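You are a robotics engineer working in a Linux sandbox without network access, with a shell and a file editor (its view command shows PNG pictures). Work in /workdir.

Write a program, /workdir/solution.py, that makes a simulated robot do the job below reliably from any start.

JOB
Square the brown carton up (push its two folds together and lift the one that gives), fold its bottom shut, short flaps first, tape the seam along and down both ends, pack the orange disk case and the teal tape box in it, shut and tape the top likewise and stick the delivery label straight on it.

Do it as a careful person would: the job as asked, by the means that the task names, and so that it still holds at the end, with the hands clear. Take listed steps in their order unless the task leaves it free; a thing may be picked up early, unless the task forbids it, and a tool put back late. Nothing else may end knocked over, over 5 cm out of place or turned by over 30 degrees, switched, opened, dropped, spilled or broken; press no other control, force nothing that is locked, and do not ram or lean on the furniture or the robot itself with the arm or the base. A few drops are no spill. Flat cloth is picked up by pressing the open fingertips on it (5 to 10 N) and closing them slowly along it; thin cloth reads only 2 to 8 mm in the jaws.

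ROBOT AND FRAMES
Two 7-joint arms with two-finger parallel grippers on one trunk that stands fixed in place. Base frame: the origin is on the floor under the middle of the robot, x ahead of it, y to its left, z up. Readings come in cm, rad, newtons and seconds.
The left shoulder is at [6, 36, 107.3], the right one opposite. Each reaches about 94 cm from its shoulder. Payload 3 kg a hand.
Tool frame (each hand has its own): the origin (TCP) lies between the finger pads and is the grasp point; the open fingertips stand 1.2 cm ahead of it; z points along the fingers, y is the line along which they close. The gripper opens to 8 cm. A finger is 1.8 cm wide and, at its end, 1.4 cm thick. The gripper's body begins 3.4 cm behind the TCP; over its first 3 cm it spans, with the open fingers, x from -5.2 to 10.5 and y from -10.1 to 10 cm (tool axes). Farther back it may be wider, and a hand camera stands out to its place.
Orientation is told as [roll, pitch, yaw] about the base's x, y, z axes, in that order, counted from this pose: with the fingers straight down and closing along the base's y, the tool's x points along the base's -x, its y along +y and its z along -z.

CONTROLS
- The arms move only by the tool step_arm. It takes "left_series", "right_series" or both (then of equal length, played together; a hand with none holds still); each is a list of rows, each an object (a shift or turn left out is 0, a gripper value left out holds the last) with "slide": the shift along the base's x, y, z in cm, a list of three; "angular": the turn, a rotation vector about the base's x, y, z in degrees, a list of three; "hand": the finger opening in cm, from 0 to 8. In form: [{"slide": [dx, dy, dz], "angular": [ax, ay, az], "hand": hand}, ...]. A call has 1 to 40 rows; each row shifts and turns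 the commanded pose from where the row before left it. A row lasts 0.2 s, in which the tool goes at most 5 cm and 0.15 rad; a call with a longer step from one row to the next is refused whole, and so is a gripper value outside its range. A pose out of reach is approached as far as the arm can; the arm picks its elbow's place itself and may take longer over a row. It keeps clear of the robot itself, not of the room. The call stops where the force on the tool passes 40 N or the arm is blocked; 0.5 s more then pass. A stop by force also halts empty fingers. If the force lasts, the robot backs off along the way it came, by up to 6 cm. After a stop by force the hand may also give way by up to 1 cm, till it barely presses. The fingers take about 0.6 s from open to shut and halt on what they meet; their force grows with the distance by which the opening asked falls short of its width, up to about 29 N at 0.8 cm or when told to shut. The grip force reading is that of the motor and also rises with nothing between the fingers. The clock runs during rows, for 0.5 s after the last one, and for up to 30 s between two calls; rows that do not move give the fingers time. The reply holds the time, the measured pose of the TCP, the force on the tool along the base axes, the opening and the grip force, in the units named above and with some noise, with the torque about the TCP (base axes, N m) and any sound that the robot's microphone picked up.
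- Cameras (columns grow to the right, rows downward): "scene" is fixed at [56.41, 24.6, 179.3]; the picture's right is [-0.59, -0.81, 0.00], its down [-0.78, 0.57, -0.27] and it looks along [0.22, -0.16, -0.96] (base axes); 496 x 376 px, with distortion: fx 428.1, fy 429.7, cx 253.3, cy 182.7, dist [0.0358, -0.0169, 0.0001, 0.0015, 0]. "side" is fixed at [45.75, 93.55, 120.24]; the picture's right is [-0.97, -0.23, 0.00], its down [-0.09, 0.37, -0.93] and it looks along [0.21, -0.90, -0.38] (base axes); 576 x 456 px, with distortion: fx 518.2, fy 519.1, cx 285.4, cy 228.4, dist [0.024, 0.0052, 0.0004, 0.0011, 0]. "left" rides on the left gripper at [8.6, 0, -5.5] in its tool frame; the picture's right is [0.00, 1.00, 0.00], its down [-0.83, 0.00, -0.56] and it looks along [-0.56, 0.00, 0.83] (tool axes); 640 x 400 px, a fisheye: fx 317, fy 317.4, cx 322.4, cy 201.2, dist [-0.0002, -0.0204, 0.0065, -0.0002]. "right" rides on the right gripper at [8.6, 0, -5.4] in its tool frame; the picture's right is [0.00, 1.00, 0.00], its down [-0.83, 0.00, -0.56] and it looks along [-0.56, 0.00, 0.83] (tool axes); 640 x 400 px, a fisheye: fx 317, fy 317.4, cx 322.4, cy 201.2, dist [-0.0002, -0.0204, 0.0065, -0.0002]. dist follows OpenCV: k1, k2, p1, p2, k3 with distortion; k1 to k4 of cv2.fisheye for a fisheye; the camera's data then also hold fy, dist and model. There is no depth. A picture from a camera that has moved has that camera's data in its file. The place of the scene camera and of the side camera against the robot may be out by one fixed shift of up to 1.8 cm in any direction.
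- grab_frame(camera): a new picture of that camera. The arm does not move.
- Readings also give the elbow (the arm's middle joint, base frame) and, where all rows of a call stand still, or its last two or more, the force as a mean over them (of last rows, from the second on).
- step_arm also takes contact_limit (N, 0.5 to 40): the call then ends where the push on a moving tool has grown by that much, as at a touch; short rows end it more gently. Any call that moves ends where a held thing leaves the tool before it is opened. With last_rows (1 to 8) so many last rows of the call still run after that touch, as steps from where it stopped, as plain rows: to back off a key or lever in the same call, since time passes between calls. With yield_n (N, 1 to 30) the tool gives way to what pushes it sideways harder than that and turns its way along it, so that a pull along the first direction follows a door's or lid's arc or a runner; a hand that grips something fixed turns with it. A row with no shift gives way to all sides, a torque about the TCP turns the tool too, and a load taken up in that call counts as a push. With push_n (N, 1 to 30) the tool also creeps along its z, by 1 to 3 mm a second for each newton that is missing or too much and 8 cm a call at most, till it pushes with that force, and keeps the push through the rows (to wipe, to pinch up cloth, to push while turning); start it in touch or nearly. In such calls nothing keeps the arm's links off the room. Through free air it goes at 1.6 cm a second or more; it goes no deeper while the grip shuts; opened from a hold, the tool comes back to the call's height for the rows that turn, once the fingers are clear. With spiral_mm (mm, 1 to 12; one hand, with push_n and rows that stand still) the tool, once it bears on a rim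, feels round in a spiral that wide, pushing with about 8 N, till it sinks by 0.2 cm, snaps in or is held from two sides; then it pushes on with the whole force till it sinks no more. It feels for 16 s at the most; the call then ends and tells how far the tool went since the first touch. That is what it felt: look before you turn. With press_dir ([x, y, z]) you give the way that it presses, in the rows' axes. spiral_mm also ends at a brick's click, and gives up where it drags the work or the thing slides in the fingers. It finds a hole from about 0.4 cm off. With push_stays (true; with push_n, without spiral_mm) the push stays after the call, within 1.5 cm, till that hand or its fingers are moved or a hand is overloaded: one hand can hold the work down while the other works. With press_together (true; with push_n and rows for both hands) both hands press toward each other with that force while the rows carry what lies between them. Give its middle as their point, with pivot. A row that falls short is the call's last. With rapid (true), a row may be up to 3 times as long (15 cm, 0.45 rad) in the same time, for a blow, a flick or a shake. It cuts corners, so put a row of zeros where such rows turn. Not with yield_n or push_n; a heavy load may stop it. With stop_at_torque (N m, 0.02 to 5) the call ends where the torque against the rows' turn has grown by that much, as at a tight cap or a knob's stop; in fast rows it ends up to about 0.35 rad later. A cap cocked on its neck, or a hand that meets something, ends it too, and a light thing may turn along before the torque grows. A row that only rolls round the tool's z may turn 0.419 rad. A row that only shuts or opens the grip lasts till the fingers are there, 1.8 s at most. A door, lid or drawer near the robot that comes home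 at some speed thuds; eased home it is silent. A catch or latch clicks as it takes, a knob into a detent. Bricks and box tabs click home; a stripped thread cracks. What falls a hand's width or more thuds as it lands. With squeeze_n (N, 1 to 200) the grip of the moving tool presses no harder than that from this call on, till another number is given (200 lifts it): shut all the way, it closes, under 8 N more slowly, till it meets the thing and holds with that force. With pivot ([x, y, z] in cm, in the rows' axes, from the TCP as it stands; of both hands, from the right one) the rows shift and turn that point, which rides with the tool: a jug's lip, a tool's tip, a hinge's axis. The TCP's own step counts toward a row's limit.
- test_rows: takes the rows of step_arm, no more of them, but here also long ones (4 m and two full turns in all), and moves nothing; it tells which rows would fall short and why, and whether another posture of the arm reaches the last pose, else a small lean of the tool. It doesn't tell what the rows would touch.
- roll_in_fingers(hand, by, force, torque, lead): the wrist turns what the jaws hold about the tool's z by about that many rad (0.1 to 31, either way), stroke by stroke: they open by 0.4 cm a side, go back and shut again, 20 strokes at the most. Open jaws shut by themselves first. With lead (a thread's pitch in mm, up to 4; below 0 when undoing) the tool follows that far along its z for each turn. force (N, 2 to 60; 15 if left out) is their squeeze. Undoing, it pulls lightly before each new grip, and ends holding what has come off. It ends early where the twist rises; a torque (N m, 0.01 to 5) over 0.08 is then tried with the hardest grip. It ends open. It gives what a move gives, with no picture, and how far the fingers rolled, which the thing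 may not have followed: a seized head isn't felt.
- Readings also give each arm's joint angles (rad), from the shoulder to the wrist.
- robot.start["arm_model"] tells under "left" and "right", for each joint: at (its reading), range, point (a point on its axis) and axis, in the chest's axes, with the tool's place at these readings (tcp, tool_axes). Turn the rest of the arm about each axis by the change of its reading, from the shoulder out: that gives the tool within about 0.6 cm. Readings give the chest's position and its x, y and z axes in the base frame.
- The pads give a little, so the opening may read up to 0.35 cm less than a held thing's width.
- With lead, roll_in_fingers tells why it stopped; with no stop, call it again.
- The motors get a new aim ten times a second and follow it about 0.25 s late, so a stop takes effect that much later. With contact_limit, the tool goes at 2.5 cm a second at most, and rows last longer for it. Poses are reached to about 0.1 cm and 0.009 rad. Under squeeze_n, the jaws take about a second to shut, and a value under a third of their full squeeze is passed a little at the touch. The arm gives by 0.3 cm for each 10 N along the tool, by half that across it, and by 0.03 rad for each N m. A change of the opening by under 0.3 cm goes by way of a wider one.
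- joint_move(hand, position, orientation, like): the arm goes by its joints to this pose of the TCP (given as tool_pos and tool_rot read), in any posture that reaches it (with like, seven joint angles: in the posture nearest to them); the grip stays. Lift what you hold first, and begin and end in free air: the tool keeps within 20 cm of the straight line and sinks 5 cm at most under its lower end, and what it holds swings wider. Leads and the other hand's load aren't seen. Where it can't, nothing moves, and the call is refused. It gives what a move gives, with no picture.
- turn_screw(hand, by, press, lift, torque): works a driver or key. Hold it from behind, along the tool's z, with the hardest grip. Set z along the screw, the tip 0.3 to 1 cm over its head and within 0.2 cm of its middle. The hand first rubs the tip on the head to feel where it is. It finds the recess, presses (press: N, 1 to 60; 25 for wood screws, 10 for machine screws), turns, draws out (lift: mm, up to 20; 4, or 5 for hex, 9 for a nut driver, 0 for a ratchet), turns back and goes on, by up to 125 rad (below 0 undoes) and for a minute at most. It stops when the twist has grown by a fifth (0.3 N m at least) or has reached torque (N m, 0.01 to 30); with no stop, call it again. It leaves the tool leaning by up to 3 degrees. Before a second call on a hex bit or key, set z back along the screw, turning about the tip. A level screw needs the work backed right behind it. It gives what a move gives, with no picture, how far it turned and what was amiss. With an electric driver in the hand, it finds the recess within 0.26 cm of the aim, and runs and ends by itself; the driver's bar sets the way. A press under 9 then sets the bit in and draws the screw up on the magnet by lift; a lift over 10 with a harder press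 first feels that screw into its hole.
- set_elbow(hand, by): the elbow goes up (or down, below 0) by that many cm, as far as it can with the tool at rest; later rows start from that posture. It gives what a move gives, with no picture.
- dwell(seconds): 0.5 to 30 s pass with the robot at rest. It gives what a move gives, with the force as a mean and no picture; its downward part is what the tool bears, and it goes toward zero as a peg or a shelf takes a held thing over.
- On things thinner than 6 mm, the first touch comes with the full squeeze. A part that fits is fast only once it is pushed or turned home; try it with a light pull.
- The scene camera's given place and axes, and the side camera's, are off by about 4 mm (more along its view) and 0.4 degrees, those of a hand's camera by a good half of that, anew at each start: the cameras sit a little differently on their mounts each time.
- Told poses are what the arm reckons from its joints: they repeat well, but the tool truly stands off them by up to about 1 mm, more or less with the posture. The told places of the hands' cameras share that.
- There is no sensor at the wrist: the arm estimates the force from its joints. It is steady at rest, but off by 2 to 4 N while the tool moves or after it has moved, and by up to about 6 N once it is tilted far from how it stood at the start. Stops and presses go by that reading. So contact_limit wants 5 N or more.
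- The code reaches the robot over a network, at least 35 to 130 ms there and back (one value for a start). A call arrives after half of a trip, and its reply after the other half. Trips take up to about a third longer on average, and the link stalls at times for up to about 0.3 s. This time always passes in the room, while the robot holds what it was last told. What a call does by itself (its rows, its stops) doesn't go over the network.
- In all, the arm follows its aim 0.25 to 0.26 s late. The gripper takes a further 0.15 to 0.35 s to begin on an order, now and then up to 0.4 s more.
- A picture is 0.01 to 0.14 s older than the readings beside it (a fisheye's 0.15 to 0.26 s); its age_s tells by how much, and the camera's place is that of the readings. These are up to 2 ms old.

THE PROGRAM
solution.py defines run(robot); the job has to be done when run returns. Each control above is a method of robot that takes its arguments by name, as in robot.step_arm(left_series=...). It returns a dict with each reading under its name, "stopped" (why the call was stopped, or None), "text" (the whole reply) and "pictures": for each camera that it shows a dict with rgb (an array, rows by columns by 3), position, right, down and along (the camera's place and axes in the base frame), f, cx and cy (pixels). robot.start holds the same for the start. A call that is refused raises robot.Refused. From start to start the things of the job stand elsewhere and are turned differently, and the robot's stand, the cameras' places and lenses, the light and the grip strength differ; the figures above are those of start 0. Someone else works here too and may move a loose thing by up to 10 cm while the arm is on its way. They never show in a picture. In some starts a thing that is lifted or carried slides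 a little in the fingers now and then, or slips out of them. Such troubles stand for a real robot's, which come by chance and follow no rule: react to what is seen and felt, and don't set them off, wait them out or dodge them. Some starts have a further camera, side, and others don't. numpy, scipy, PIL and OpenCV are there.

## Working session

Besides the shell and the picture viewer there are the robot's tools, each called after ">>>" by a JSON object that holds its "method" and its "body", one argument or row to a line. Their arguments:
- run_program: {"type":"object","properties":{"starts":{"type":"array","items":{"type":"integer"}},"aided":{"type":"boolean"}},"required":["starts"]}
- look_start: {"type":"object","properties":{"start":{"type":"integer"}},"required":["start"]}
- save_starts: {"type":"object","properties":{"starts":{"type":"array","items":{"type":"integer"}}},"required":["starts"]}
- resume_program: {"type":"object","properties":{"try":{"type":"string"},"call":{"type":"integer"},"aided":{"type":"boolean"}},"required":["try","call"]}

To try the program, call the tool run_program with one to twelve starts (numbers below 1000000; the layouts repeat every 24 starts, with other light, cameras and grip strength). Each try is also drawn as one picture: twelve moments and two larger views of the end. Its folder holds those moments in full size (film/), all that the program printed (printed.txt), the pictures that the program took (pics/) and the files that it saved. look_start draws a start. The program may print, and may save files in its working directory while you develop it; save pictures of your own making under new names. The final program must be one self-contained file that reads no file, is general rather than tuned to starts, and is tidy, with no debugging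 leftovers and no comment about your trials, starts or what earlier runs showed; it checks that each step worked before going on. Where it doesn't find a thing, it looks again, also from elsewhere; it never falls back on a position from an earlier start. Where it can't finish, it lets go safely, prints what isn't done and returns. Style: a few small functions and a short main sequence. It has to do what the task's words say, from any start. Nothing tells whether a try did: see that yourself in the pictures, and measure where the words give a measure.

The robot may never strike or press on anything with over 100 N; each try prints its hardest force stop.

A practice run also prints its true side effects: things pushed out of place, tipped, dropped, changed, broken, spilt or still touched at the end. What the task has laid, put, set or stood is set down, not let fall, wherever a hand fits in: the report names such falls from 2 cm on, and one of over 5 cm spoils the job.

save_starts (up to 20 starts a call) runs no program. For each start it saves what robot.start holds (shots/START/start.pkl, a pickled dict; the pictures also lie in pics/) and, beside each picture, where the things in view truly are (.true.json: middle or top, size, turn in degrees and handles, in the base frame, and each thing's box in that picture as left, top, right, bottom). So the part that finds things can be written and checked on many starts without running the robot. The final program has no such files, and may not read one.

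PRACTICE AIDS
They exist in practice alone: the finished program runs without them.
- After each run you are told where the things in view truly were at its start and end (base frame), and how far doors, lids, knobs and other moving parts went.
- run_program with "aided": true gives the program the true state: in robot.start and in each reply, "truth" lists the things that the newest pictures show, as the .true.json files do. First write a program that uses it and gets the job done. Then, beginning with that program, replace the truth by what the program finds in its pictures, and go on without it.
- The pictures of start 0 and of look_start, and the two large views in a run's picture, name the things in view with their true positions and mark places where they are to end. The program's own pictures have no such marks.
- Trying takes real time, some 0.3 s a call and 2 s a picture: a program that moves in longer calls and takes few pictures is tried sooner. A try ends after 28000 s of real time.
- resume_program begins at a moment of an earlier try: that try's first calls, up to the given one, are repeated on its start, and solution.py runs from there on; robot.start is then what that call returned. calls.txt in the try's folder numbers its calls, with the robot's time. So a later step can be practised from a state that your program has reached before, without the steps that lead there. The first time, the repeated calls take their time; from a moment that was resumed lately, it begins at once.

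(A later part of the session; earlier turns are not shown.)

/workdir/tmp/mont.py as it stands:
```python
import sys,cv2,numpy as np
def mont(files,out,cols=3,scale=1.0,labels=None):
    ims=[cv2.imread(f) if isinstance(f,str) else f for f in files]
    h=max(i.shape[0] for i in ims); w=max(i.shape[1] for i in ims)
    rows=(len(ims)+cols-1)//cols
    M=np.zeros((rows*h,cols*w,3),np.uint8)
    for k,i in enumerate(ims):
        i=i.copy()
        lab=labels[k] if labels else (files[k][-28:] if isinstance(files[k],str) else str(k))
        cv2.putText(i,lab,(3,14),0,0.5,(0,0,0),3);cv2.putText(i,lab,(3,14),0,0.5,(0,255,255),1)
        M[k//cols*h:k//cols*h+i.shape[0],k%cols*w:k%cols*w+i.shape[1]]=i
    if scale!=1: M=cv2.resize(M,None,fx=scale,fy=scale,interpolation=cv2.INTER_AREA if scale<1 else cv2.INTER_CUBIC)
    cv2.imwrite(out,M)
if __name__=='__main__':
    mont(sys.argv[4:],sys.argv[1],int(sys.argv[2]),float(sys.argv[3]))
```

View /workdir/tmp/a.png

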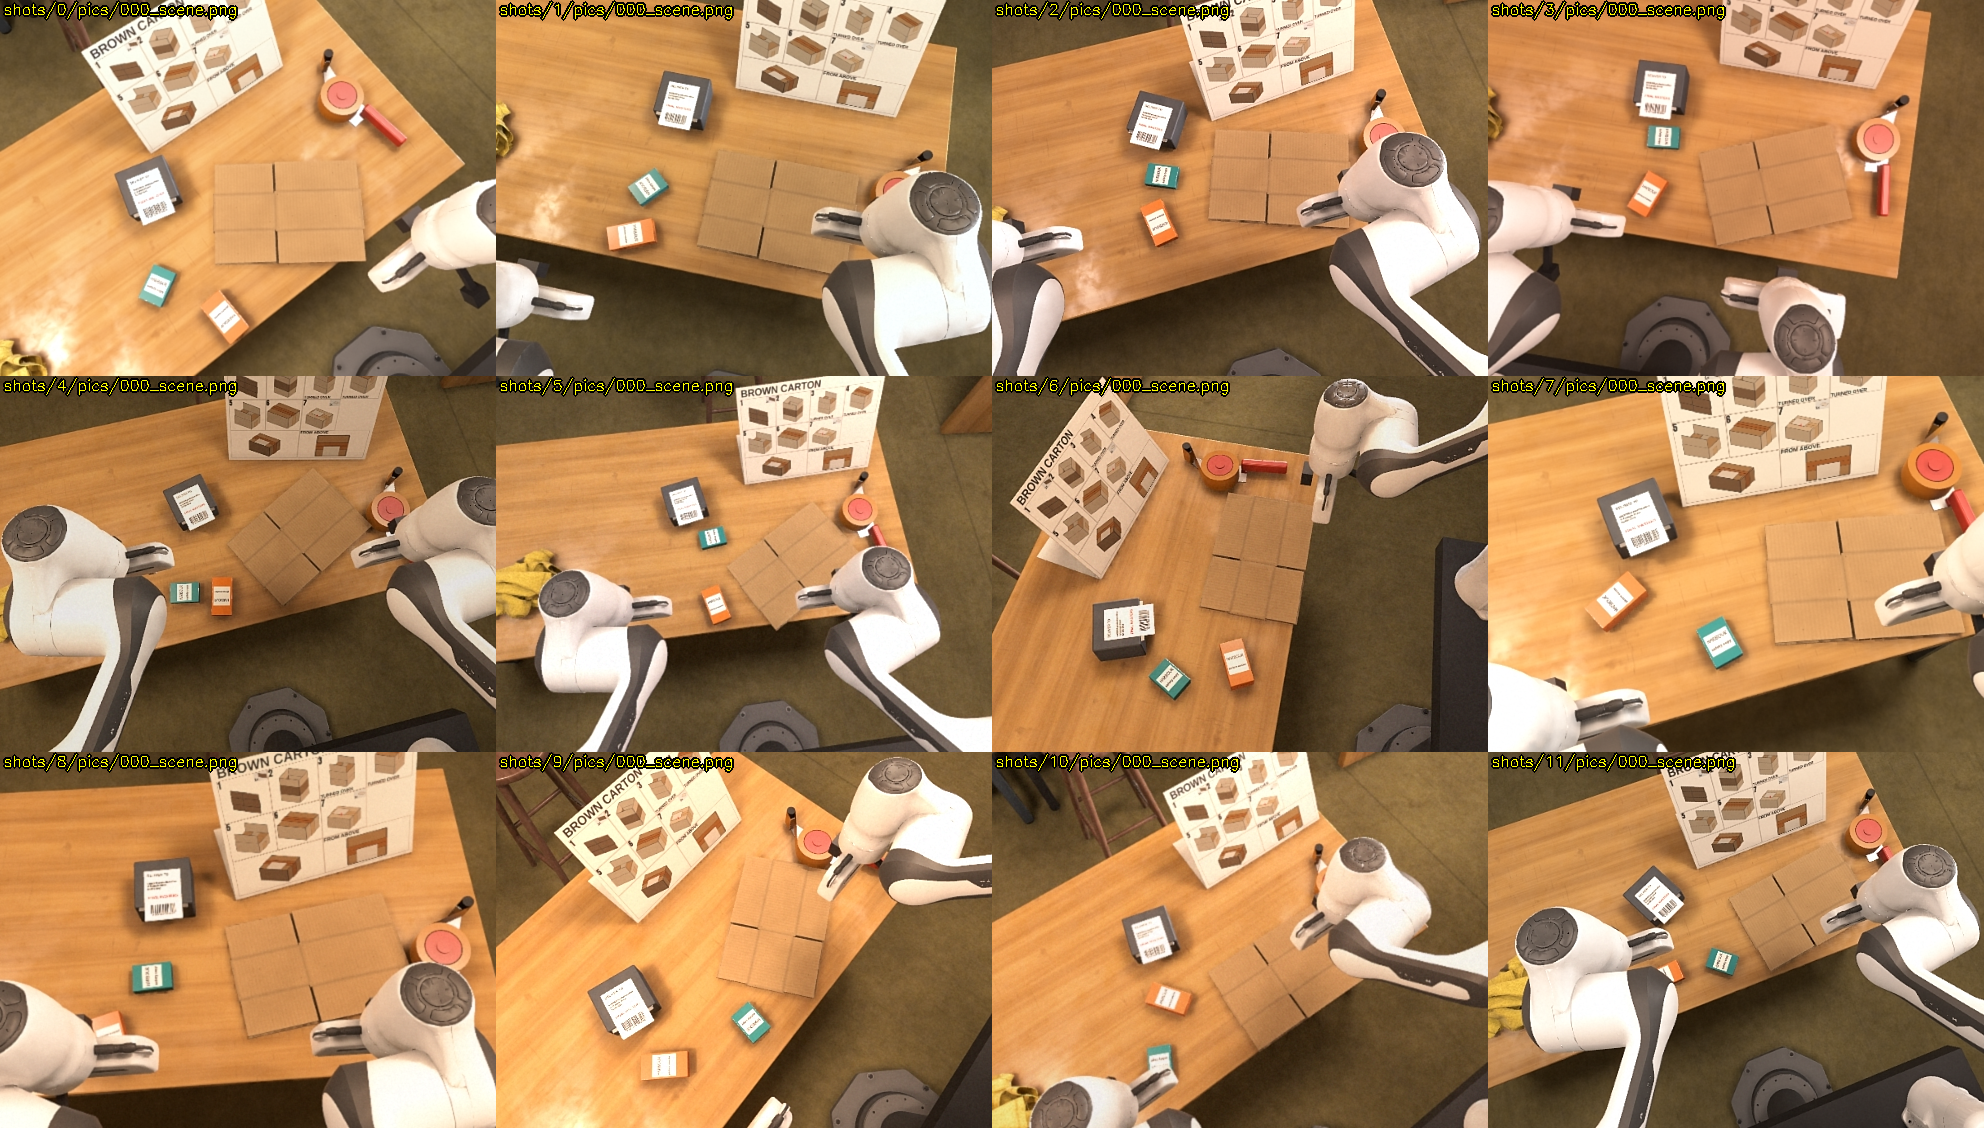

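View /workdir/tmp/b.png

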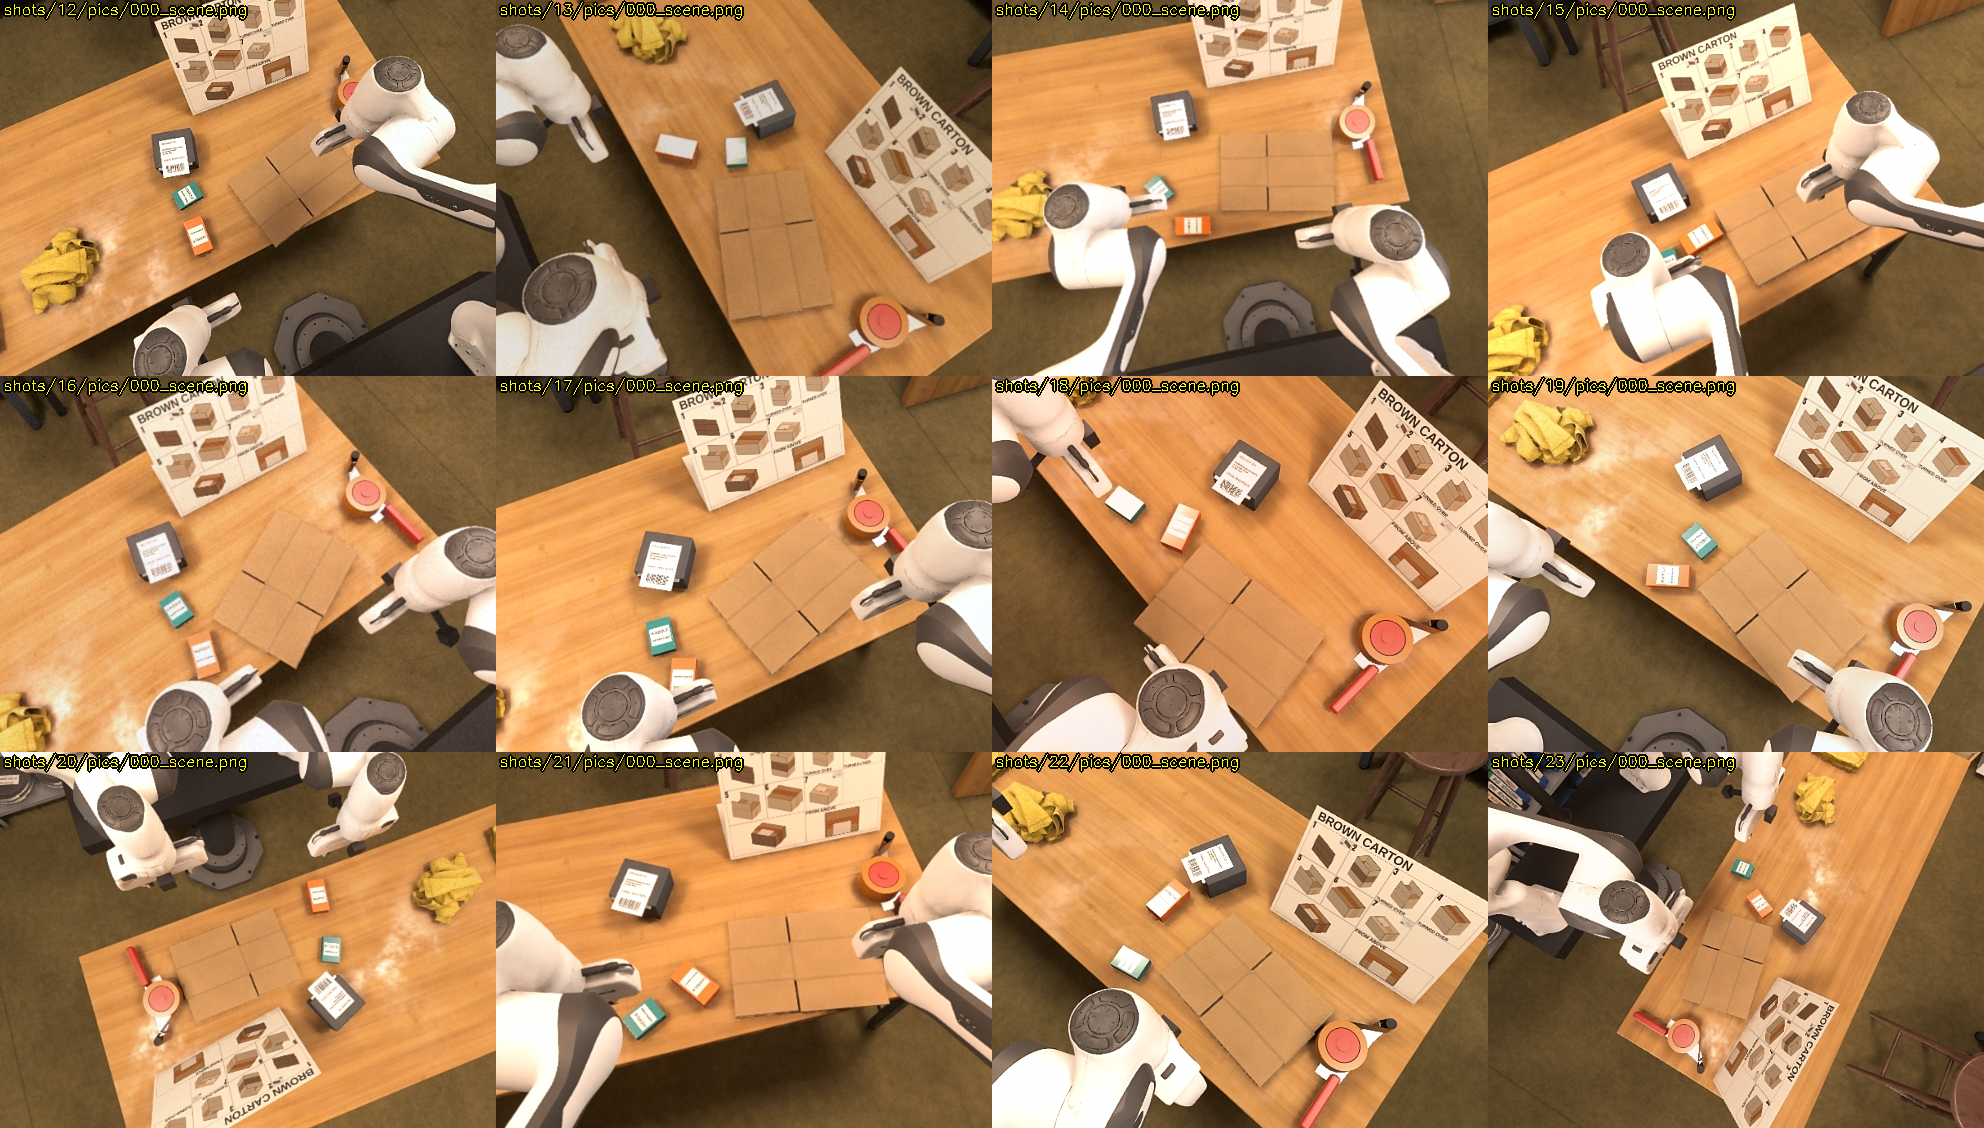

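```bash
cd /workdir; python3 tmp/mont.py tmp/a.png 3 1.1 $(for i in 1 2 3 4 5 6 7 8 9 ; do echo shots/$i/pics/000_side.png; done); python3 - <<'E'
import json,pickle
for i in range(24):
    s=pickle.load(open(f'shots/{i}/start.pkl','rb'))
    print(i,s['chest position'],s['chest axes'][0],s['left_tool_pos'],s['left_tool_rot'],s['right_tool_pos'],s['right_tool_rot'],list(s['pictures']), s['pictures']['scene']['position'],s['pictures']['scene']['f'],s['pictures']['left']['f'])
for i in [3,4,11]:
    T={}
    for c in ['scene','side','left','right']:
        for t in json.load(open(f'shots/{i}/pics/000_{c}.true.json'))['things']: T[t['name']]=t
    for t in T.values(): print(i,t)
E
```

```text
0 [-0.01, -0.02, 107.3] [1.0, 0.0, 0.0] [43.46, 39.49, 101.59] [0.001, 0.0, 0.0] [48.38, -2.65, 107.98] [0.0, 0.0, 0.002] ['scene', 'right', 'left', 'side'] [ 56.41  24.6  179.3 ] 428.1 317.0
1 [0.0, -0.01, 107.31] [1.0, 0.0, 0.0] [42.34, 36.16, 104.02] [0.002, 0.0, -0.003] [61.35, -15.1, 108.33] [0.0, 0.0, -0.002] ['scene', 'right', 'left', 'side'] [ 47.28   2.57 180.06] 438.8 317.0
2 [-0.0, 0.01, 107.3] [1.0, 0.0, 0.0] [61.67, 30.75, 107.9] [0.0, 0.0, 0.0] [56.05, -24.18, 105.91] [0.0, 0.0, -0.002] ['scene', 'right', 'left', 'side'] [ 47.42  -2.21 177.95] 404.7 317.0
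3 [-0.01, 0.01, 107.3] [1.0, 0.0, 0.0] [55.85, 11.65, 104.15] [0.0, 0.002, 0.0] [48.36, -27.06, 102.44] [0.0, 0.0, 0.0] ['scene', 'right', 'left', 'side'] [ 59.25 -17.08 176.97] 382.7 317.0
4 [-0.0, 0.0, 107.31] [1.0, 0.0, 0.0] [65.92, 21.24, 108.82] [0.0, 0.0, 0.0] [57.99, -30.93, 105.64] [0.0, 0.0, 0.0] ['scene', 'right', 'left', 'side'] [ 48.56   0.24 173.69] 344.9 317.0
5 [-0.01, 0.01, 107.3] [1.0, 0.0, 0.0] [55.37, 29.16, 103.55] [0.0, 0.0, 0.0] [53.23, -16.79, 102.83] [0.0, 0.002, 0.0] ['scene', 'right', 'left', 'side'] [ 43.91   5.49 180.76] 346.4 317.0
6 [0.01, 0.0, 107.29] [1.0, 0.0, 0.0] [42.19, 57.28, 108.73] [0.0, 0.0, 0.0] [50.79, -33.52, 104.56] [0.0, 0.0, 0.0] ['scene', 'right', 'left', 'side'] [ 54.43  33.62 193.95] 511.4 317.0
7 [-0.0, -0.01, 107.31] [1.0, 0.0, 0.0] [55.25, 39.47, 106.89] [0.0, 0.0, 0.0] [59.62, -11.3, 100.7] [0.0, 0.0, 0.0] ['scene', 'right', 'left', 'side'] [ 45.99  21.01 171.47] 511.4 317.0
8 [0.01, -0.01, 107.31] [1.0, 0.0, 0.0] [51.47, 13.37, 108.15] [0.0, 0.0, 0.0] [53.31, -26.9, 100.09] [0.0, 0.0, 0.0] ['scene', 'right', 'left', 'side'] [ 40.16  -7.69 177.99] 511.4 317.0
9 [-0.01, -0.01, 107.32] [1.0, 0.0, 0.0] [48.31, 31.29, 108.39] [0.0, 0.0, 0.0] [63.88, -22.47, 99.3] [0.002, 0.002, 0.0] ['scene', 'right', 'left', 'side'] [ 53.5   21.94 173.77] 401.4 317.0
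10 [-0.01, -0.01, 107.3] [1.0, 0.0, 0.0] [54.8, 25.26, 103.52] [0.0, 0.002, 0.0] [62.21, -26.93, 99.77] [0.0, 0.002, -0.002] ['scene', 'right', 'left', 'side'] [ 44.88   7.6  182.69] 412.8 317.0
11 [0.03, -0.0, 107.3] [1.0, 0.0, 0.0] [63.76, 20.07, 106.27] [0.0, 0.0, 0.0] [56.96, -28.92, 99.43] [0.0, 0.0, 0.0] ['scene', 'right', 'left', 'side'] [ 48.5    2.12 173.78] 345.3 317.0
12 [0.02, 0.0, 107.3] [1.0, 0.0, 0.0] [44.72, 28.73, 99.98] [0.0, 0.002, 0.001] [65.71, -20.2, 100.89] [0.0, -0.002, 0.0] ['scene', 'right', 'left', 'side'] [ 49.59  12.36 174.66] 323.5 317.0
13 [-0.0, 0.02, 107.33] [1.0, 0.0, 0.0] [46.35, 35.76, 98.63] [0.002, 0.002, 0.003] [40.84, -4.25, 106.31] [-0.001, 0.0, 0.002] ['scene', 'right', 'left', 'side'] [ 54.15 -17.86 176.51] 399.6 317.0
14 [0.01, 0.01, 107.29] [1.0, 0.0, 0.0] [63.29, 28.92, 101.33] [0.0, 0.0, -0.002] [50.13, -17.44, 107.14] [0.0, -0.002, 0.0] ['scene', 'right', 'left', 'side'] [ 55.6    3.49 182.56] 337.3 317.0
15 [0.0, 0.0, 107.29] [1.0, 0.0, 0.0] [58.39, 29.81, 107.49] [-0.002, 0.0, 0.005] [61.9, -13.83, 108.33] [0.0, 0.0, 0.0] ['scene', 'right', 'left', 'side'] [ 30.48  25.57 205.32] 511.4 317.0
16 [-0.0, 0.0, 107.28] [1.0, 0.0, 0.0] [52.49, 32.45, 103.09] [0.0, -0.002, 0.0] [47.88, -7.73, 101.01] [0.0, 0.0, 0.0] ['scene', 'right', 'left', 'side'] [ 51.3   24.41 175.05] 384.0 317.0
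17 [0.01, 0.02, 107.31] [1.0, 0.0, 0.0] [53.24, 23.08, 99.43] [0.0, 0.0, -0.002] [54.62, -22.66, 104.59] [0.0, 0.0, 0.0] ['scene', 'right', 'left', 'side'] [ 43.99  11.19 177.75] 432.6 317.0
18 [-0.0, 0.01, 107.31] [1.0, 0.0, 0.0] [64.41, 21.41, 101.77] [0.0, 0.0, 0.0] [54.3, -25.66, 101.23] [0.0, 0.0, 0.0] ['scene', 'right', 'left', 'side'] [ 60.85 -31.32 180.65] 463.8 317.0
19 [-0.01, -0.0, 107.31] [1.0, 0.0, 0.0] [48.51, 42.35, 99.87] [0.0, 0.0, 0.0] [58.62, -13.8, 102.14] [0.0, 0.0, -0.002] ['scene', 'right', 'left', 'side'] [ 55.89   5.05 176.64] 400.0 317.0
20 [-0.0, 0.01, 107.3] [1.0, 0.0, 0.0] [55.57, 22.88, 99.0] [0.0, 0.0, -0.002] [50.21, -21.35, 105.25] [-0.002, 0.0, 0.002] ['scene', 'right', 'left', 'side'] [ 82.93 -13.01 178.27] 324.5 317.0
21 [0.01, -0.0, 107.32] [1.0, 0.0, 0.0] [55.59, 20.16, 109.28] [-0.002, 0.0, 0.002] [54.28, -33.41, 105.08] [0.0, 0.0, 0.0] ['scene', 'right', 'left', 'side'] [ 33.52  -0.43 176.07] 438.4 317.0
22 [-0.01, 0.02, 107.3] [1.0, 0.0, 0.0] [58.53, 31.73, 109.51] [0.0, 0.0, 0.0] [49.18, -16.71, 103.34] [0.0, 0.0, 0.0] ['scene', 'right', 'left', 'side'] [ 50.74 -33.54 175.56] 421.6 317.0
23 [0.0, 0.01, 107.31] [1.0, 0.0, 0.0] [63.62, 19.44, 104.81] [0.0, -0.002, 0.0] [61.56, -23.09, 109.36] [0.0, 0.001, -0.002] ['scene', 'right', 'left', 'side'] [ 82.47 -25.19 177.05] 268.5 317.0
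3 {'name': 'brown carton', 'centre': [67.8, -18.3, 75.2], 'size': [21.0, 9.6, 0.4], 'yaw': -69.0, 'tilt': 0, 'foot_top_z': [75.0, 75.3]}
3 {'name': 'orange disk case', 'centre': [62.8, 6.3, 76.7], 'size': [5.5, 10.5, 3.4], 'yaw': -111.0, 'tilt': 0, 'foot_top_z': [75.0, 78.4], 'box': [510, 169, 579, 251]}
3 {'name': 'brown carton inside', 'top': [63.9, -19.8, 82.8], 'size': [19.8, 13.8], 'yaw': -69.0}
3 {'name': 'teal tape box', 'centre': [78.0, 5.2, 76.2], 'size': [5.6, 8.0, 2.4], 'yaw': -174.0, 'tilt': 0, 'foot_top_z': [75.0, 77.4], 'box': [481, 260, 531, 299]}
3 {'name': 'delivery label', 'centre': [87.1, 7.2, 82.5], 'size': [7.6, 11.4, 0.0], 'yaw': -87.0, 'tilt': 0, 'foot_top_z': [82.4, 82.6], 'box': [504, 315, 535, 337]}
3 {'name': 'brown carton left bottom flap', 'centre': [59.0, -18.5, 75.8], 'handles': [[57.1, -21.8, 75.9]], 'moves': 'turns', 'axis': [0.36, -0.93, 0.03], 'pivot': [62.6, -17.1, 75.8], 'now': 0.0, 'shut_open': [90.0, 0.0], 'box': [325, 131, 452, 224]}
3 {'name': 'brown carton front bottom flap', 'centre': [59.8, -21.5, 75.2], 'handles': [[55.8, -19.4, 75.2]], 'moves': 'turns', 'axis': [-0.36, 0.93, 0.0], 'pivot': [63.3, -20.1, 75.2], 'now': 0.0, 'shut_open': [90.0, 0.0], 'box': [277, 128, 443, 219]}
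3 {'name': 'brown carton back bottom flap', 'centre': [65.2, -35.4, 76.1], 'handles': [[63.7, -39.7, 76.1]], 'moves': 'turns', 'axis': [0.36, -0.93, 0.0], 'pivot': [68.8, -34.0, 76.1], 'now': 0.0, 'shut_open': [90.0, 0.0], 'box': [180, 174, 339, 264]}
3 {'name': 'brown carton left wall', 'centre': [66.7, -15.5, 75.8], 'moves': 'turns', 'axis': [-0.93, -0.36, 0.0], 'pivot': [69.4, -22.5, 75.9], 'now': 2.0, 'shut_open': [90.0, 0.0], 'box': [343, 186, 461, 270]}
3 {'name': 'brown carton right bottom flap', 'centre': [66.7, -38.1, 75.4], 'handles': [[63.0, -36.9, 75.4]], 'moves': 'turns', 'axis': [-0.36, 0.93, -0.03], 'pivot': [70.2, -36.7, 75.4], 'now': -0.0, 'shut_open': [90.0, 0.0]}
3 {'name': 'brown carton back wall', 'centre': [73.3, -32.3, 76.1], 'moves': 'turns', 'axis': [-0.93, -0.36, 0.0], 'pivot': [77.1, -42.0, 75.9], 'now': 178.0, 'shut_open': [90.0, 0.0], 'box': [206, 220, 365, 302]}
3 {'name': 'brown carton right wall', 'centre': [74.4, -35.1, 75.4], 'moves': 'turns', 'axis': [-0.93, -0.36, 0.0], 'pivot': [71.6, -28.1, 75.3], 'now': 2.0, 'shut_open': [90.0, 0.0]}
3 {'name': 'brown carton left top flap', 'centre': [74.4, -12.5, 75.8], 'handles': [[77.2, -11.4, 75.8]], 'moves': 'turns', 'axis': [-0.36, 0.93, -0.03], 'pivot': [70.8, -13.9, 75.8], 'now': 0.0, 'shut_open': [90.0, 0.0], 'box': [365, 238, 463, 299]}
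3 {'name': 'brown carton front top flap', 'centre': [75.8, -15.2, 75.2], 'handles': [[78.6, -14.1, 75.2]], 'moves': 'turns', 'axis': [0.36, -0.93, 0.0], 'pivot': [72.3, -16.6, 75.2], 'now': 0.0, 'shut_open': [90.0, 0.0], 'box': [362, 269, 378, 297]}
3 {'name': 'brown carton back top flap', 'centre': [81.3, -29.1, 76.1], 'handles': [[84.1, -28.0, 76.1]], 'moves': 'turns', 'axis': [-0.36, 0.93, 0.0], 'pivot': [77.7, -30.5, 76.1], 'now': 0.0, 'shut_open': [90.0, 0.0], 'box': [241, 271, 375, 325]}
3 {'name': 'label feeder', 'centre': [89.7, 7.3, 78.7], 'size': [12.0, 11.8, 7.5], 'yaw': -87.0, 'tilt': 0, 'foot_top_z': [75.0, 82.5], 'box': [459, 291, 540, 364]}
4 {'name': 'brown carton', 'centre': [70.3, -12.7, 75.2], 'size': [21.0, 9.6, 0.4], 'yaw': -62.0, 'tilt': 0, 'foot_top_z': [75.0, 75.3]}
4 {'name': 'orange disk case', 'centre': [61.5, 6.6, 76.7], 'size': [5.5, 10.5, 3.4], 'yaw': 76.0, 'tilt': 0, 'foot_top_z': [75.0, 78.4], 'box': [538, 86, 611, 178]}
4 {'name': 'brown carton inside', 'top': [66.6, -14.7, 82.8], 'size': [19.8, 13.8], 'yaw': -62.0}
4 {'name': 'teal tape box', 'centre': [65.2, 16.6, 76.2], 'size': [5.6, 8.0, 2.4], 'yaw': -12.0, 'tilt': 0, 'foot_top_z': [75.0, 77.4], 'box': [579, 134, 625, 183]}
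4 {'name': 'delivery label', 'centre': [87.0, 8.3, 82.5], 'size': [7.6, 11.4, 0.0], 'yaw': -77.0, 'tilt': 0, 'foot_top_z': [82.4, 82.6], 'box': [521, 257, 570, 309]}
4 {'name': 'brown carton back bottom flap', 'centre': [69.7, -30.0, 76.1], 'handles': [[68.7, -34.4, 76.1]], 'moves': 'turns', 'axis': [0.47, -0.88, 0.0], 'pivot': [73.1, -28.2, 76.1], 'now': 0.0, 'shut_open': [90.0, 0.0], 'box': [249, 118, 413, 228]}
4 {'name': 'brown carton front bottom flap', 'centre': [62.7, -16.8, 75.2], 'handles': [[58.5, -15.2, 75.2]], 'moves': 'turns', 'axis': [-0.47, 0.88, 0.0], 'pivot': [66.1, -15.0, 75.2], 'now': 0.0, 'shut_open': [90.0, 0.0], 'box': [349, 56, 506, 169]}
4 {'name': 'brown carton left bottom flap', 'centre': [61.6, -13.9, 75.8], 'handles': [[60.1, -17.5, 75.9]], 'moves': 'turns', 'axis': [0.47, -0.88, 0.03], 'pivot': [65.0, -12.2, 75.8], 'now': 0.0, 'shut_open': [90.0, 0.0], 'box': [394, 61, 514, 172]}
4 {'name': 'red tape gun', 'centre': [70.0, -46.7, 77.9], 'size': [30.7, 12.5, 5.8], 'yaw': 1.0, 'tilt': 0, 'foot_top_z': [75.0, 80.8], 'handles': [[60.7, -48.6, 77.9]], 'box': [148, 62, 260, 284]}
4 {'name': 'brown carton back wall', 'centre': [77.4, -26.0, 76.1], 'moves': 'turns', 'axis': [-0.88, -0.47, 0.0], 'pivot': [82.3, -35.2, 75.9], 'now': 178.0, 'shut_open': [90.0, 0.0], 'box': [278, 166, 437, 271]}
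4 {'name': 'brown carton left wall', 'centre': [68.9, -10.1, 75.8], 'moves': 'turns', 'axis': [-0.88, -0.47, 0.0], 'pivot': [72.4, -16.7, 75.9], 'now': 2.0, 'shut_open': [90.0, 0.0], 'box': [415, 115, 522, 218]}
4 {'name': 'label feeder', 'centre': [89.6, 8.9, 78.7], 'size': [12.0, 11.8, 7.5], 'yaw': -77.0, 'tilt': 0, 'foot_top_z': [75.0, 82.5], 'box': [493, 239, 575, 321]}
4 {'name': 'brown carton back top flap', 'centre': [85.0, -21.9, 76.1], 'handles': [[87.6, -20.5, 76.1]], 'moves': 'turns', 'axis': [-0.47, 0.88, 0.0], 'pivot': [81.6, -23.7, 76.1], 'now': 0.0, 'shut_open': [90.0, 0.0], 'box': [313, 221, 447, 296]}
4 {'name': 'brown carton front top flap', 'centre': [77.9, -8.7, 75.2], 'handles': [[80.6, -7.3, 75.2]], 'moves': 'turns', 'axis': [0.47, -0.88, 0.0], 'pivot': [74.6, -10.5, 75.2], 'now': 0.0, 'shut_open': [90.0, 0.0], 'box': [434, 217, 448, 250]}
4 {'name': 'brown carton left top flap', 'centre': [76.2, -6.2, 75.8], 'handles': [[78.8, -4.8, 75.8]], 'moves': 'turns', 'axis': [-0.47, 0.88, -0.03], 'pivot': [72.8, -8.0, 75.8], 'now': 0.0, 'shut_open': [90.0, 0.0], 'box': [436, 174, 525, 251]}
11 {'name': 'brown carton', 'centre': [67.2, -17.0, 75.2], 'size': [21.0, 9.6, 0.4], 'yaw': -81.0, 'tilt': 0, 'foot_top_z': [75.0, 75.3]}
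11 {'name': 'orange disk case', 'centre': [62.8, 19.8, 76.7], 'size': [5.5, 10.5, 3.4], 'yaw': 4.0, 'tilt': 0, 'foot_top_z': [75.0, 78.4], 'box': [604, 150, 661, 200]}
11 {'name': 'brown carton inside', 'top': [63.0, -17.6, 82.8], 'size': [19.8, 13.8], 'yaw': -81.0}
11 {'name': 'teal tape box', 'centre': [61.0, 3.1, 76.2], 'size': [5.6, 8.0, 2.4], 'yaw': -39.0, 'tilt': 0, 'foot_top_z': [75.0, 77.4], 'box': [542, 115, 600, 194]}
11 {'name': 'delivery label', 'centre': [82.2, 13.2, 82.5], 'size': [7.6, 11.4, 0.0], 'yaw': -64.0, 'tilt': 0, 'foot_top_z': [82.4, 82.6], 'box': [559, 266, 603, 323]}
11 {'name': 'brown carton back bottom flap', 'centre': [60.9, -33.1, 76.1], 'handles': [[58.5, -36.9, 76.1]], 'moves': 'turns', 'axis': [0.15, -0.99, 0.0], 'pivot': [64.7, -32.5, 76.1], 'now': 0.0, 'shut_open': [90.0, 0.0], 'box': [177, 92, 387, 189]}
11 {'name': 'brown carton front bottom flap', 'centre': [58.7, -18.3, 75.2], 'handles': [[55.2, -15.4, 75.2]], 'moves': 'turns', 'axis': [-0.15, 0.99, 0.0], 'pivot': [62.4, -17.7, 75.2], 'now': 0.0, 'shut_open': [90.0, 0.0], 'box': [322, 67, 523, 166]}
11 {'name': 'brown carton back wall', 'centre': [69.5, -31.8, 76.1], 'moves': 'turns', 'axis': [-0.99, -0.15, 0.0], 'pivot': [71.0, -42.2, 75.9], 'now': 178.0, 'shut_open': [90.0, 0.0], 'box': [199, 162, 392, 254]}
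11 {'name': 'brown carton left bottom flap', 'centre': [58.6, -15.2, 75.8], 'handles': [[56.0, -18.1, 75.9]], 'moves': 'turns', 'axis': [0.15, -0.99, 0.03], 'pivot': [62.4, -14.7, 75.8], 'now': 0.0, 'shut_open': [90.0, 0.0], 'box': [386, 73, 524, 171]}
11 {'name': 'brown carton left wall', 'centre': [66.8, -14.0, 75.8], 'moves': 'turns', 'axis': [-0.99, -0.15, 0.0], 'pivot': [67.9, -21.4, 75.9], 'now': 2.0, 'shut_open': [90.0, 0.0], 'box': [389, 145, 513, 233]}
11 {'name': 'brown carton back top flap', 'centre': [78.0, -30.5, 76.1], 'handles': [[80.9, -30.1, 76.1]], 'moves': 'turns', 'axis': [-0.15, 0.99, 0.0], 'pivot': [74.2, -31.1, 76.1], 'now': 0.0, 'shut_open': [90.0, 0.0], 'box': [228, 235, 390, 291]}
11 {'name': 'brown carton front top flap', 'centre': [75.7, -15.7, 75.2], 'handles': [[78.7, -15.2, 75.2]], 'moves': 'turns', 'axis': [0.15, -0.99, 0.0], 'pivot': [72.0, -16.3, 75.2], 'now': 0.0, 'shut_open': [90.0, 0.0], 'box': [388, 233, 395, 273]}
11 {'name': 'brown carton left top flap', 'centre': [74.9, -12.8, 75.8], 'handles': [[77.8, -12.3, 75.8]], 'moves': 'turns', 'axis': [-0.15, 0.99, -0.03], 'pivot': [71.1, -13.3, 75.8], 'now': 0.0, 'shut_open': [90.0, 0.0], 'box': [392, 214, 499, 275]}
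11 {'name': 'label feeder', 'centre': [84.5, 14.3, 78.7], 'size': [12.0, 11.8, 7.5], 'yaw': -64.0, 'tilt': 0, 'foot_top_z': [75.0, 82.5], 'box': [526, 242, 611, 338]}
11 {'name': 'red tape gun', 'centre': [77.3, -50.6, 77.9], 'size': [30.7, 12.5, 5.8], 'yaw': 2.0, 'tilt': 0, 'foot_top_z': [75.0, 80.8], 'handles': [[68.0, -52.7, 77.9]], 'box': [101, 157, 219, 315]}
```

View /workdir/tmp/a.png

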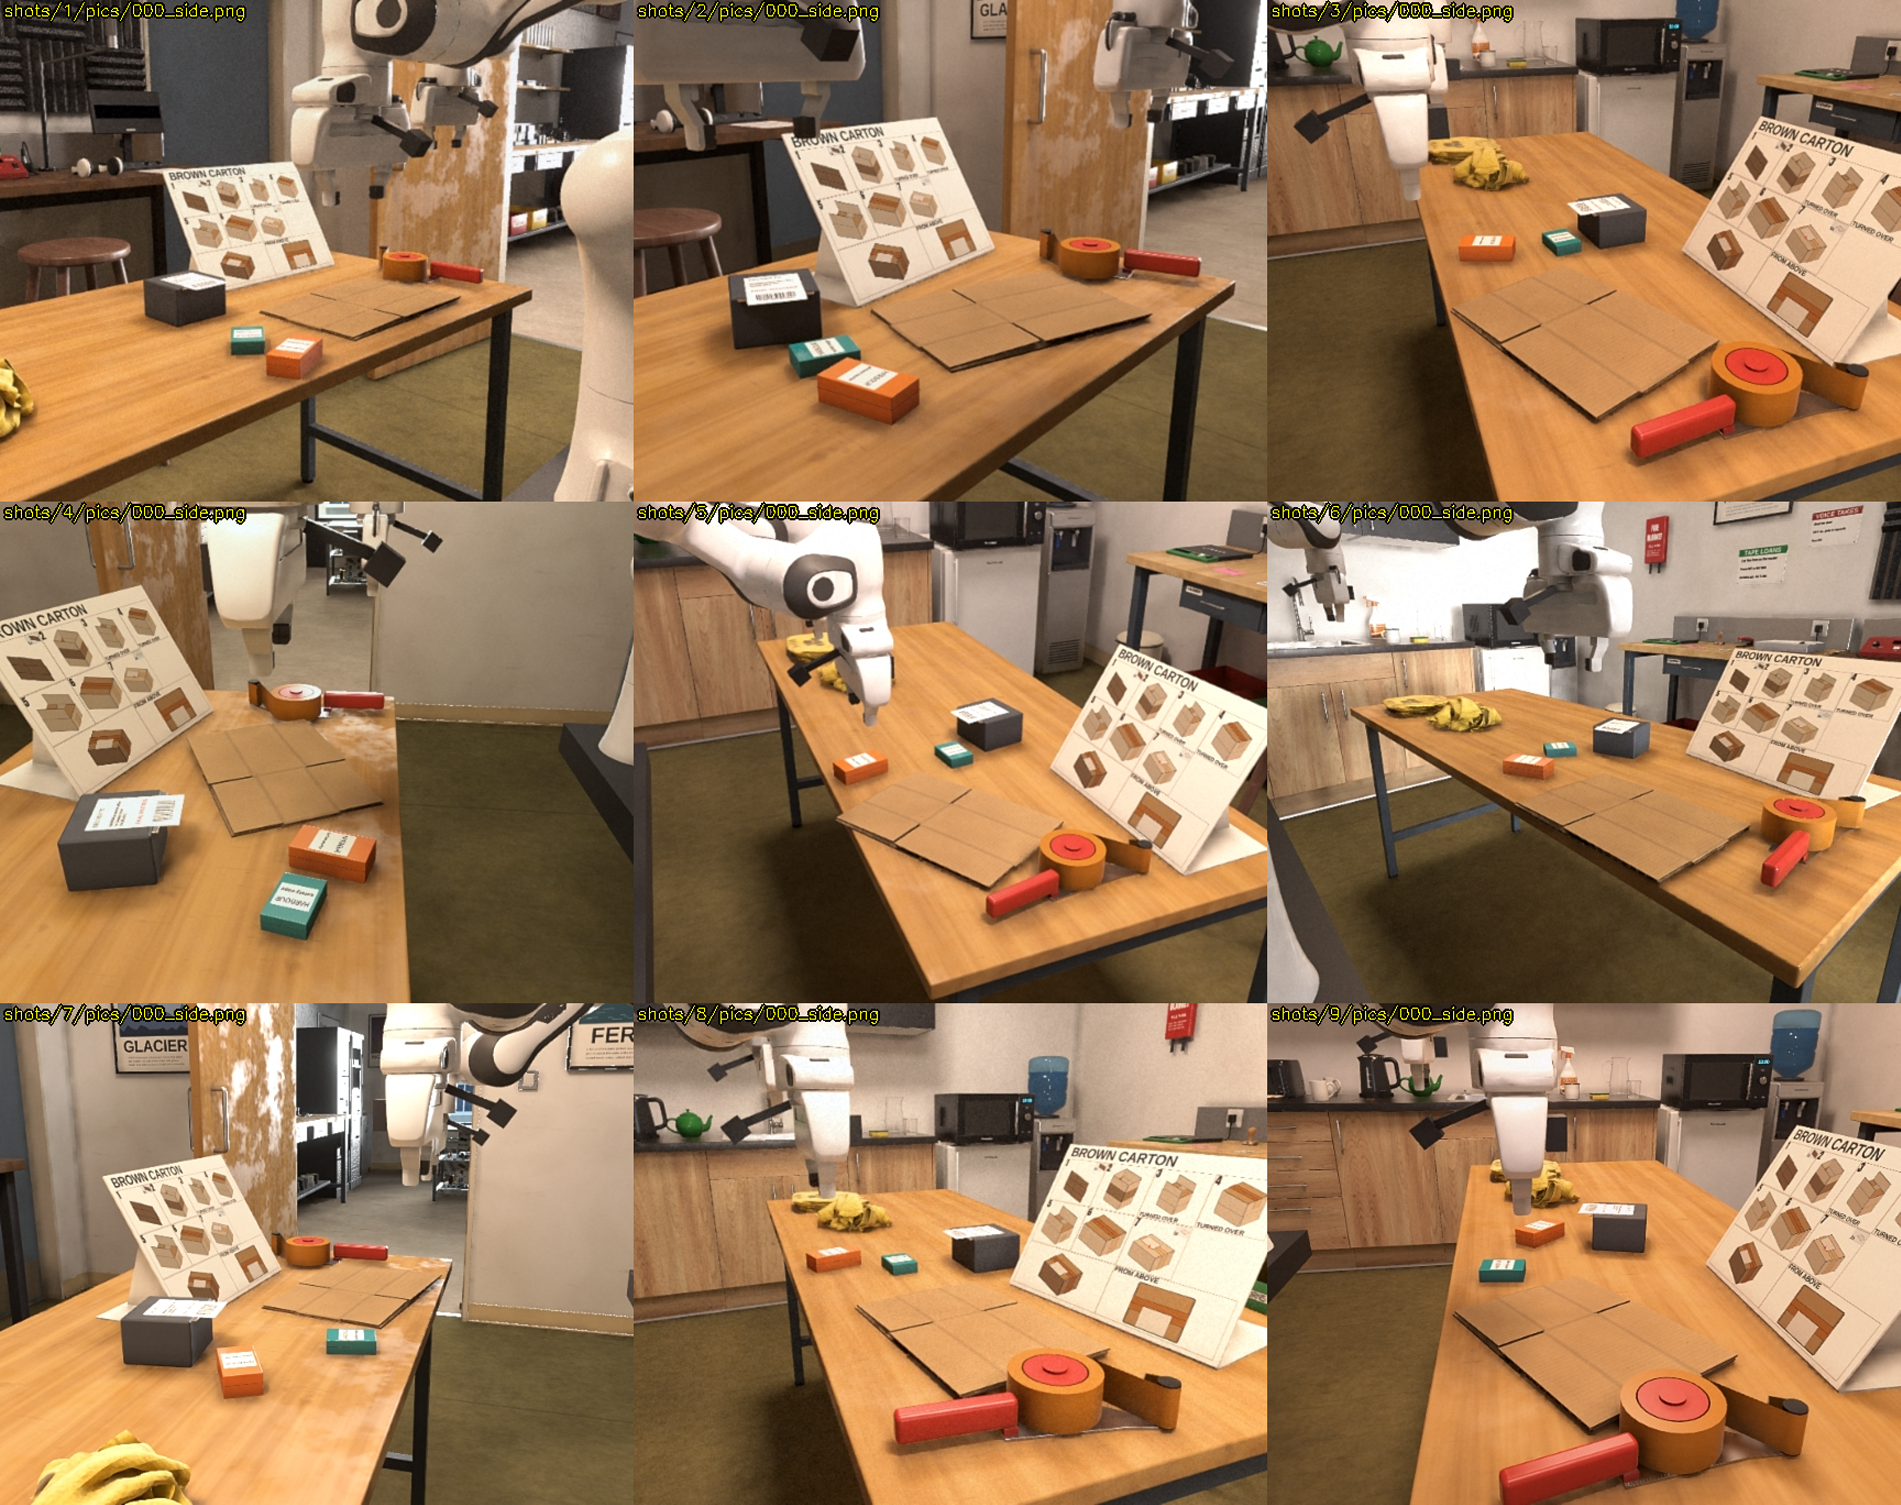

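```bash
cd /workdir; mkdir -p dev; cat > dev/lib0.py <<'E'
import numpy as np, cv2, json, pickle
from scipy.spatial.transform import Rotation as Rot
R0 = np.diag([-1.0, 1.0, -1.0])
def V(*a): return np.array(a, float)
def unit(v): v=np.asarray(v,float); return v/np.linalg.norm(v)
def rot(axis, deg): return Rot.from_rotvec(unit(axis)*np.radians(deg)).as_matrix()
X,Y,Z=np.eye(3)
def frame(z, x=None, y=None):
    z=unit(z)
    if x is not None:
        x=unit(x-np.dot(x,z)*z); y=np.cross(z,x)
    else:
        y=unit(y-np.dot(y,z)*z); x=np.cross(y,z)
    return np.column_stack([x,y,z])
class Bot:
    def __init__(s, robot):
        s.r=robot; s.last=robot.start; s.n=0
    def pose(s,h):
        return np.array(s.last[h+'_tool_pos'],float), Rot.from_euler('xyz',s.last[h+'_tool_rot']).as_matrix()@R0
    def force(s,h): return np.array(s.last[h+'_contact_force'])
    def call(s,name,**k):
        r=getattr(s.r,name)(**k)
        if 'left_tool_pos' in r: s.last={**s.last,**r}
        else: s.last={**s.last,**r}
        s.n+=1
        return r
    def rows(s,h,way,n):
        p,R=s.pose(h); out=[]
        for (q,Q,g),k in zip(way,n):
            q=p if q is None else np.asarray(q,float); Q=R if Q is None else Q
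            d=(q-p)/k; a=np.degrees(Rot.from_matrix(Q@R.T).as_rotvec())/k
            for i in range(k):
                row={'slide':d.tolist(),'angular':a.tolist()}
                if g is not None: row['hand']=float(g)
                out.append(row)
            p,R=q,Q
        return out
    def path(s,ways,v=4.0,w=7.0,**k):
        ways={h:[tuple(x)+(None,)*(3-len(x)) for x in wy] for h,wy in ways.items()}
        m=len(next(iter(ways.values()))); n=[1]*m
        for h,wy in ways.items():
            p,R=s.pose(h)
            for i,(q,Q,g) in enumerate(wy):
                q=p if q is None else np.asarray(q,float); Q=R if Q is None else Q
                n[i]=max(n[i],int(np.ceil(np.linalg.norm(q-p)/v-1e-6)),int(np.ceil(np.degrees(Rot.from_matrix(Q@R.T).magnitude())/w-1e-6)))
                p,R=q,Q
        rows={h:s.rows(h,wy,n) for h,wy in ways.items()}
        for i in range(0,sum(n),40):
            r=s.call('step_arm',**{h+'_series':rw[i:i+40] for h,rw in rows.items()},**k)
            if r['stopped']:
                print('  stopped:',r['stopped']); break
        return r
    def go(s,h,p=None,R=None,g=None,**k):
        return s.path({h:[(p,R,g)]},**k)
    def jm(s,h,p,R,**k):
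        return s.call('joint_move',hand=h,position=list(map(float,p)),orientation=Rot.from_matrix(R@R0.T).as_euler('xyz').tolist(),**k)
    def snap(s,name,*cams):
        for c in cams:
            r=s.call('grab_frame',camera=c); pic=r['pictures'][c]
            cv2.imwrite(f'{name}_{c}.png',pic['rgb'][...,::-1])
            pickle.dump((pic,r.get('truth')),open(f'{name}_{c}.pkl','wb'))
        return r
    def show(s,tag=''):
        L=s.last
        print(tag,'t',L['time_s'],*[f"| {h[0]} p{L[h+'_tool_pos']} r{L[h+'_tool_rot']} F{L[h+'_contact_force']} T{L[h+'_wrist_torque']} o{L[h+'_opening']} g{L[h+'_grip_force']}" for h in ('left','right')])
def truth(r):
    t=r.get('truth') or []
    if isinstance(t,dict): t=t.get('things',t)
    return {x['name']:x for x in t}
def camlook(eye,at,up):
    """tool pose so that the hand camera at eye looks at `at`; tool x leans to `up`"""
    a=unit(np.asarray(at,float)-eye); u=unit(up-np.dot(up,a)*a)
    z=0.83*a+0.56*u; x=-0.56*a+0.83*u
    R=frame(z,x=x)
    return np.asarray(eye,float)-R@V(8.6,0,-5.5),R
E
cat > dev/e1.py <<'E'
def run(robot):
    b=Bot(robot)
    print(robot.start.keys()); print(robot.start['truth'])
    r=b.go('right',V(60,-15,108))
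    print(r.keys()); print(r['text']); print(r['pictures'].keys())
    # card
    for i,(eye,at) in enumerate([(V(72,-12,112),V(98,-12,90)),(V(82,-12,105),V(100,-12,95)),(V(78,-12,96),V(95,-12,82))]):
        p,R=camlook(eye,at,-X)
        b.go('right',p,R); b.show('card'); b.snap(f'card{i}','right')
    b.go('right',V(65,-28,100),R0)
    for i,(eye,at) in enumerate([(V(66,-28,98),V(75,-28,78)),(V(78,-28,94),V(84,-28,78)),(V(62,-28,90),V(72,-28,78))]):
        p,R=camlook(eye,at,-X)
        p[2]=max(p[2],85)
        b.go('right',p,R); b.show('gun'); b.snap(f'gun{i}','right')
    b.go('right',V(65,-28,100),R0)
    for i,(eye,at) in enumerate([(V(72,27,100),V(89,27,82)),(V(68,27,92),V(89,27,82))]):
        p,R=camlook(eye,at,-X)
        b.go('left',p,R); b.show('lab'); b.snap(f'lab{i}','left')
    print(b.last['text'])
    b.snap('end','scene','side')
E
cat dev/lib0.py dev/e1.py > solution.py
```

```text
(no output)
```

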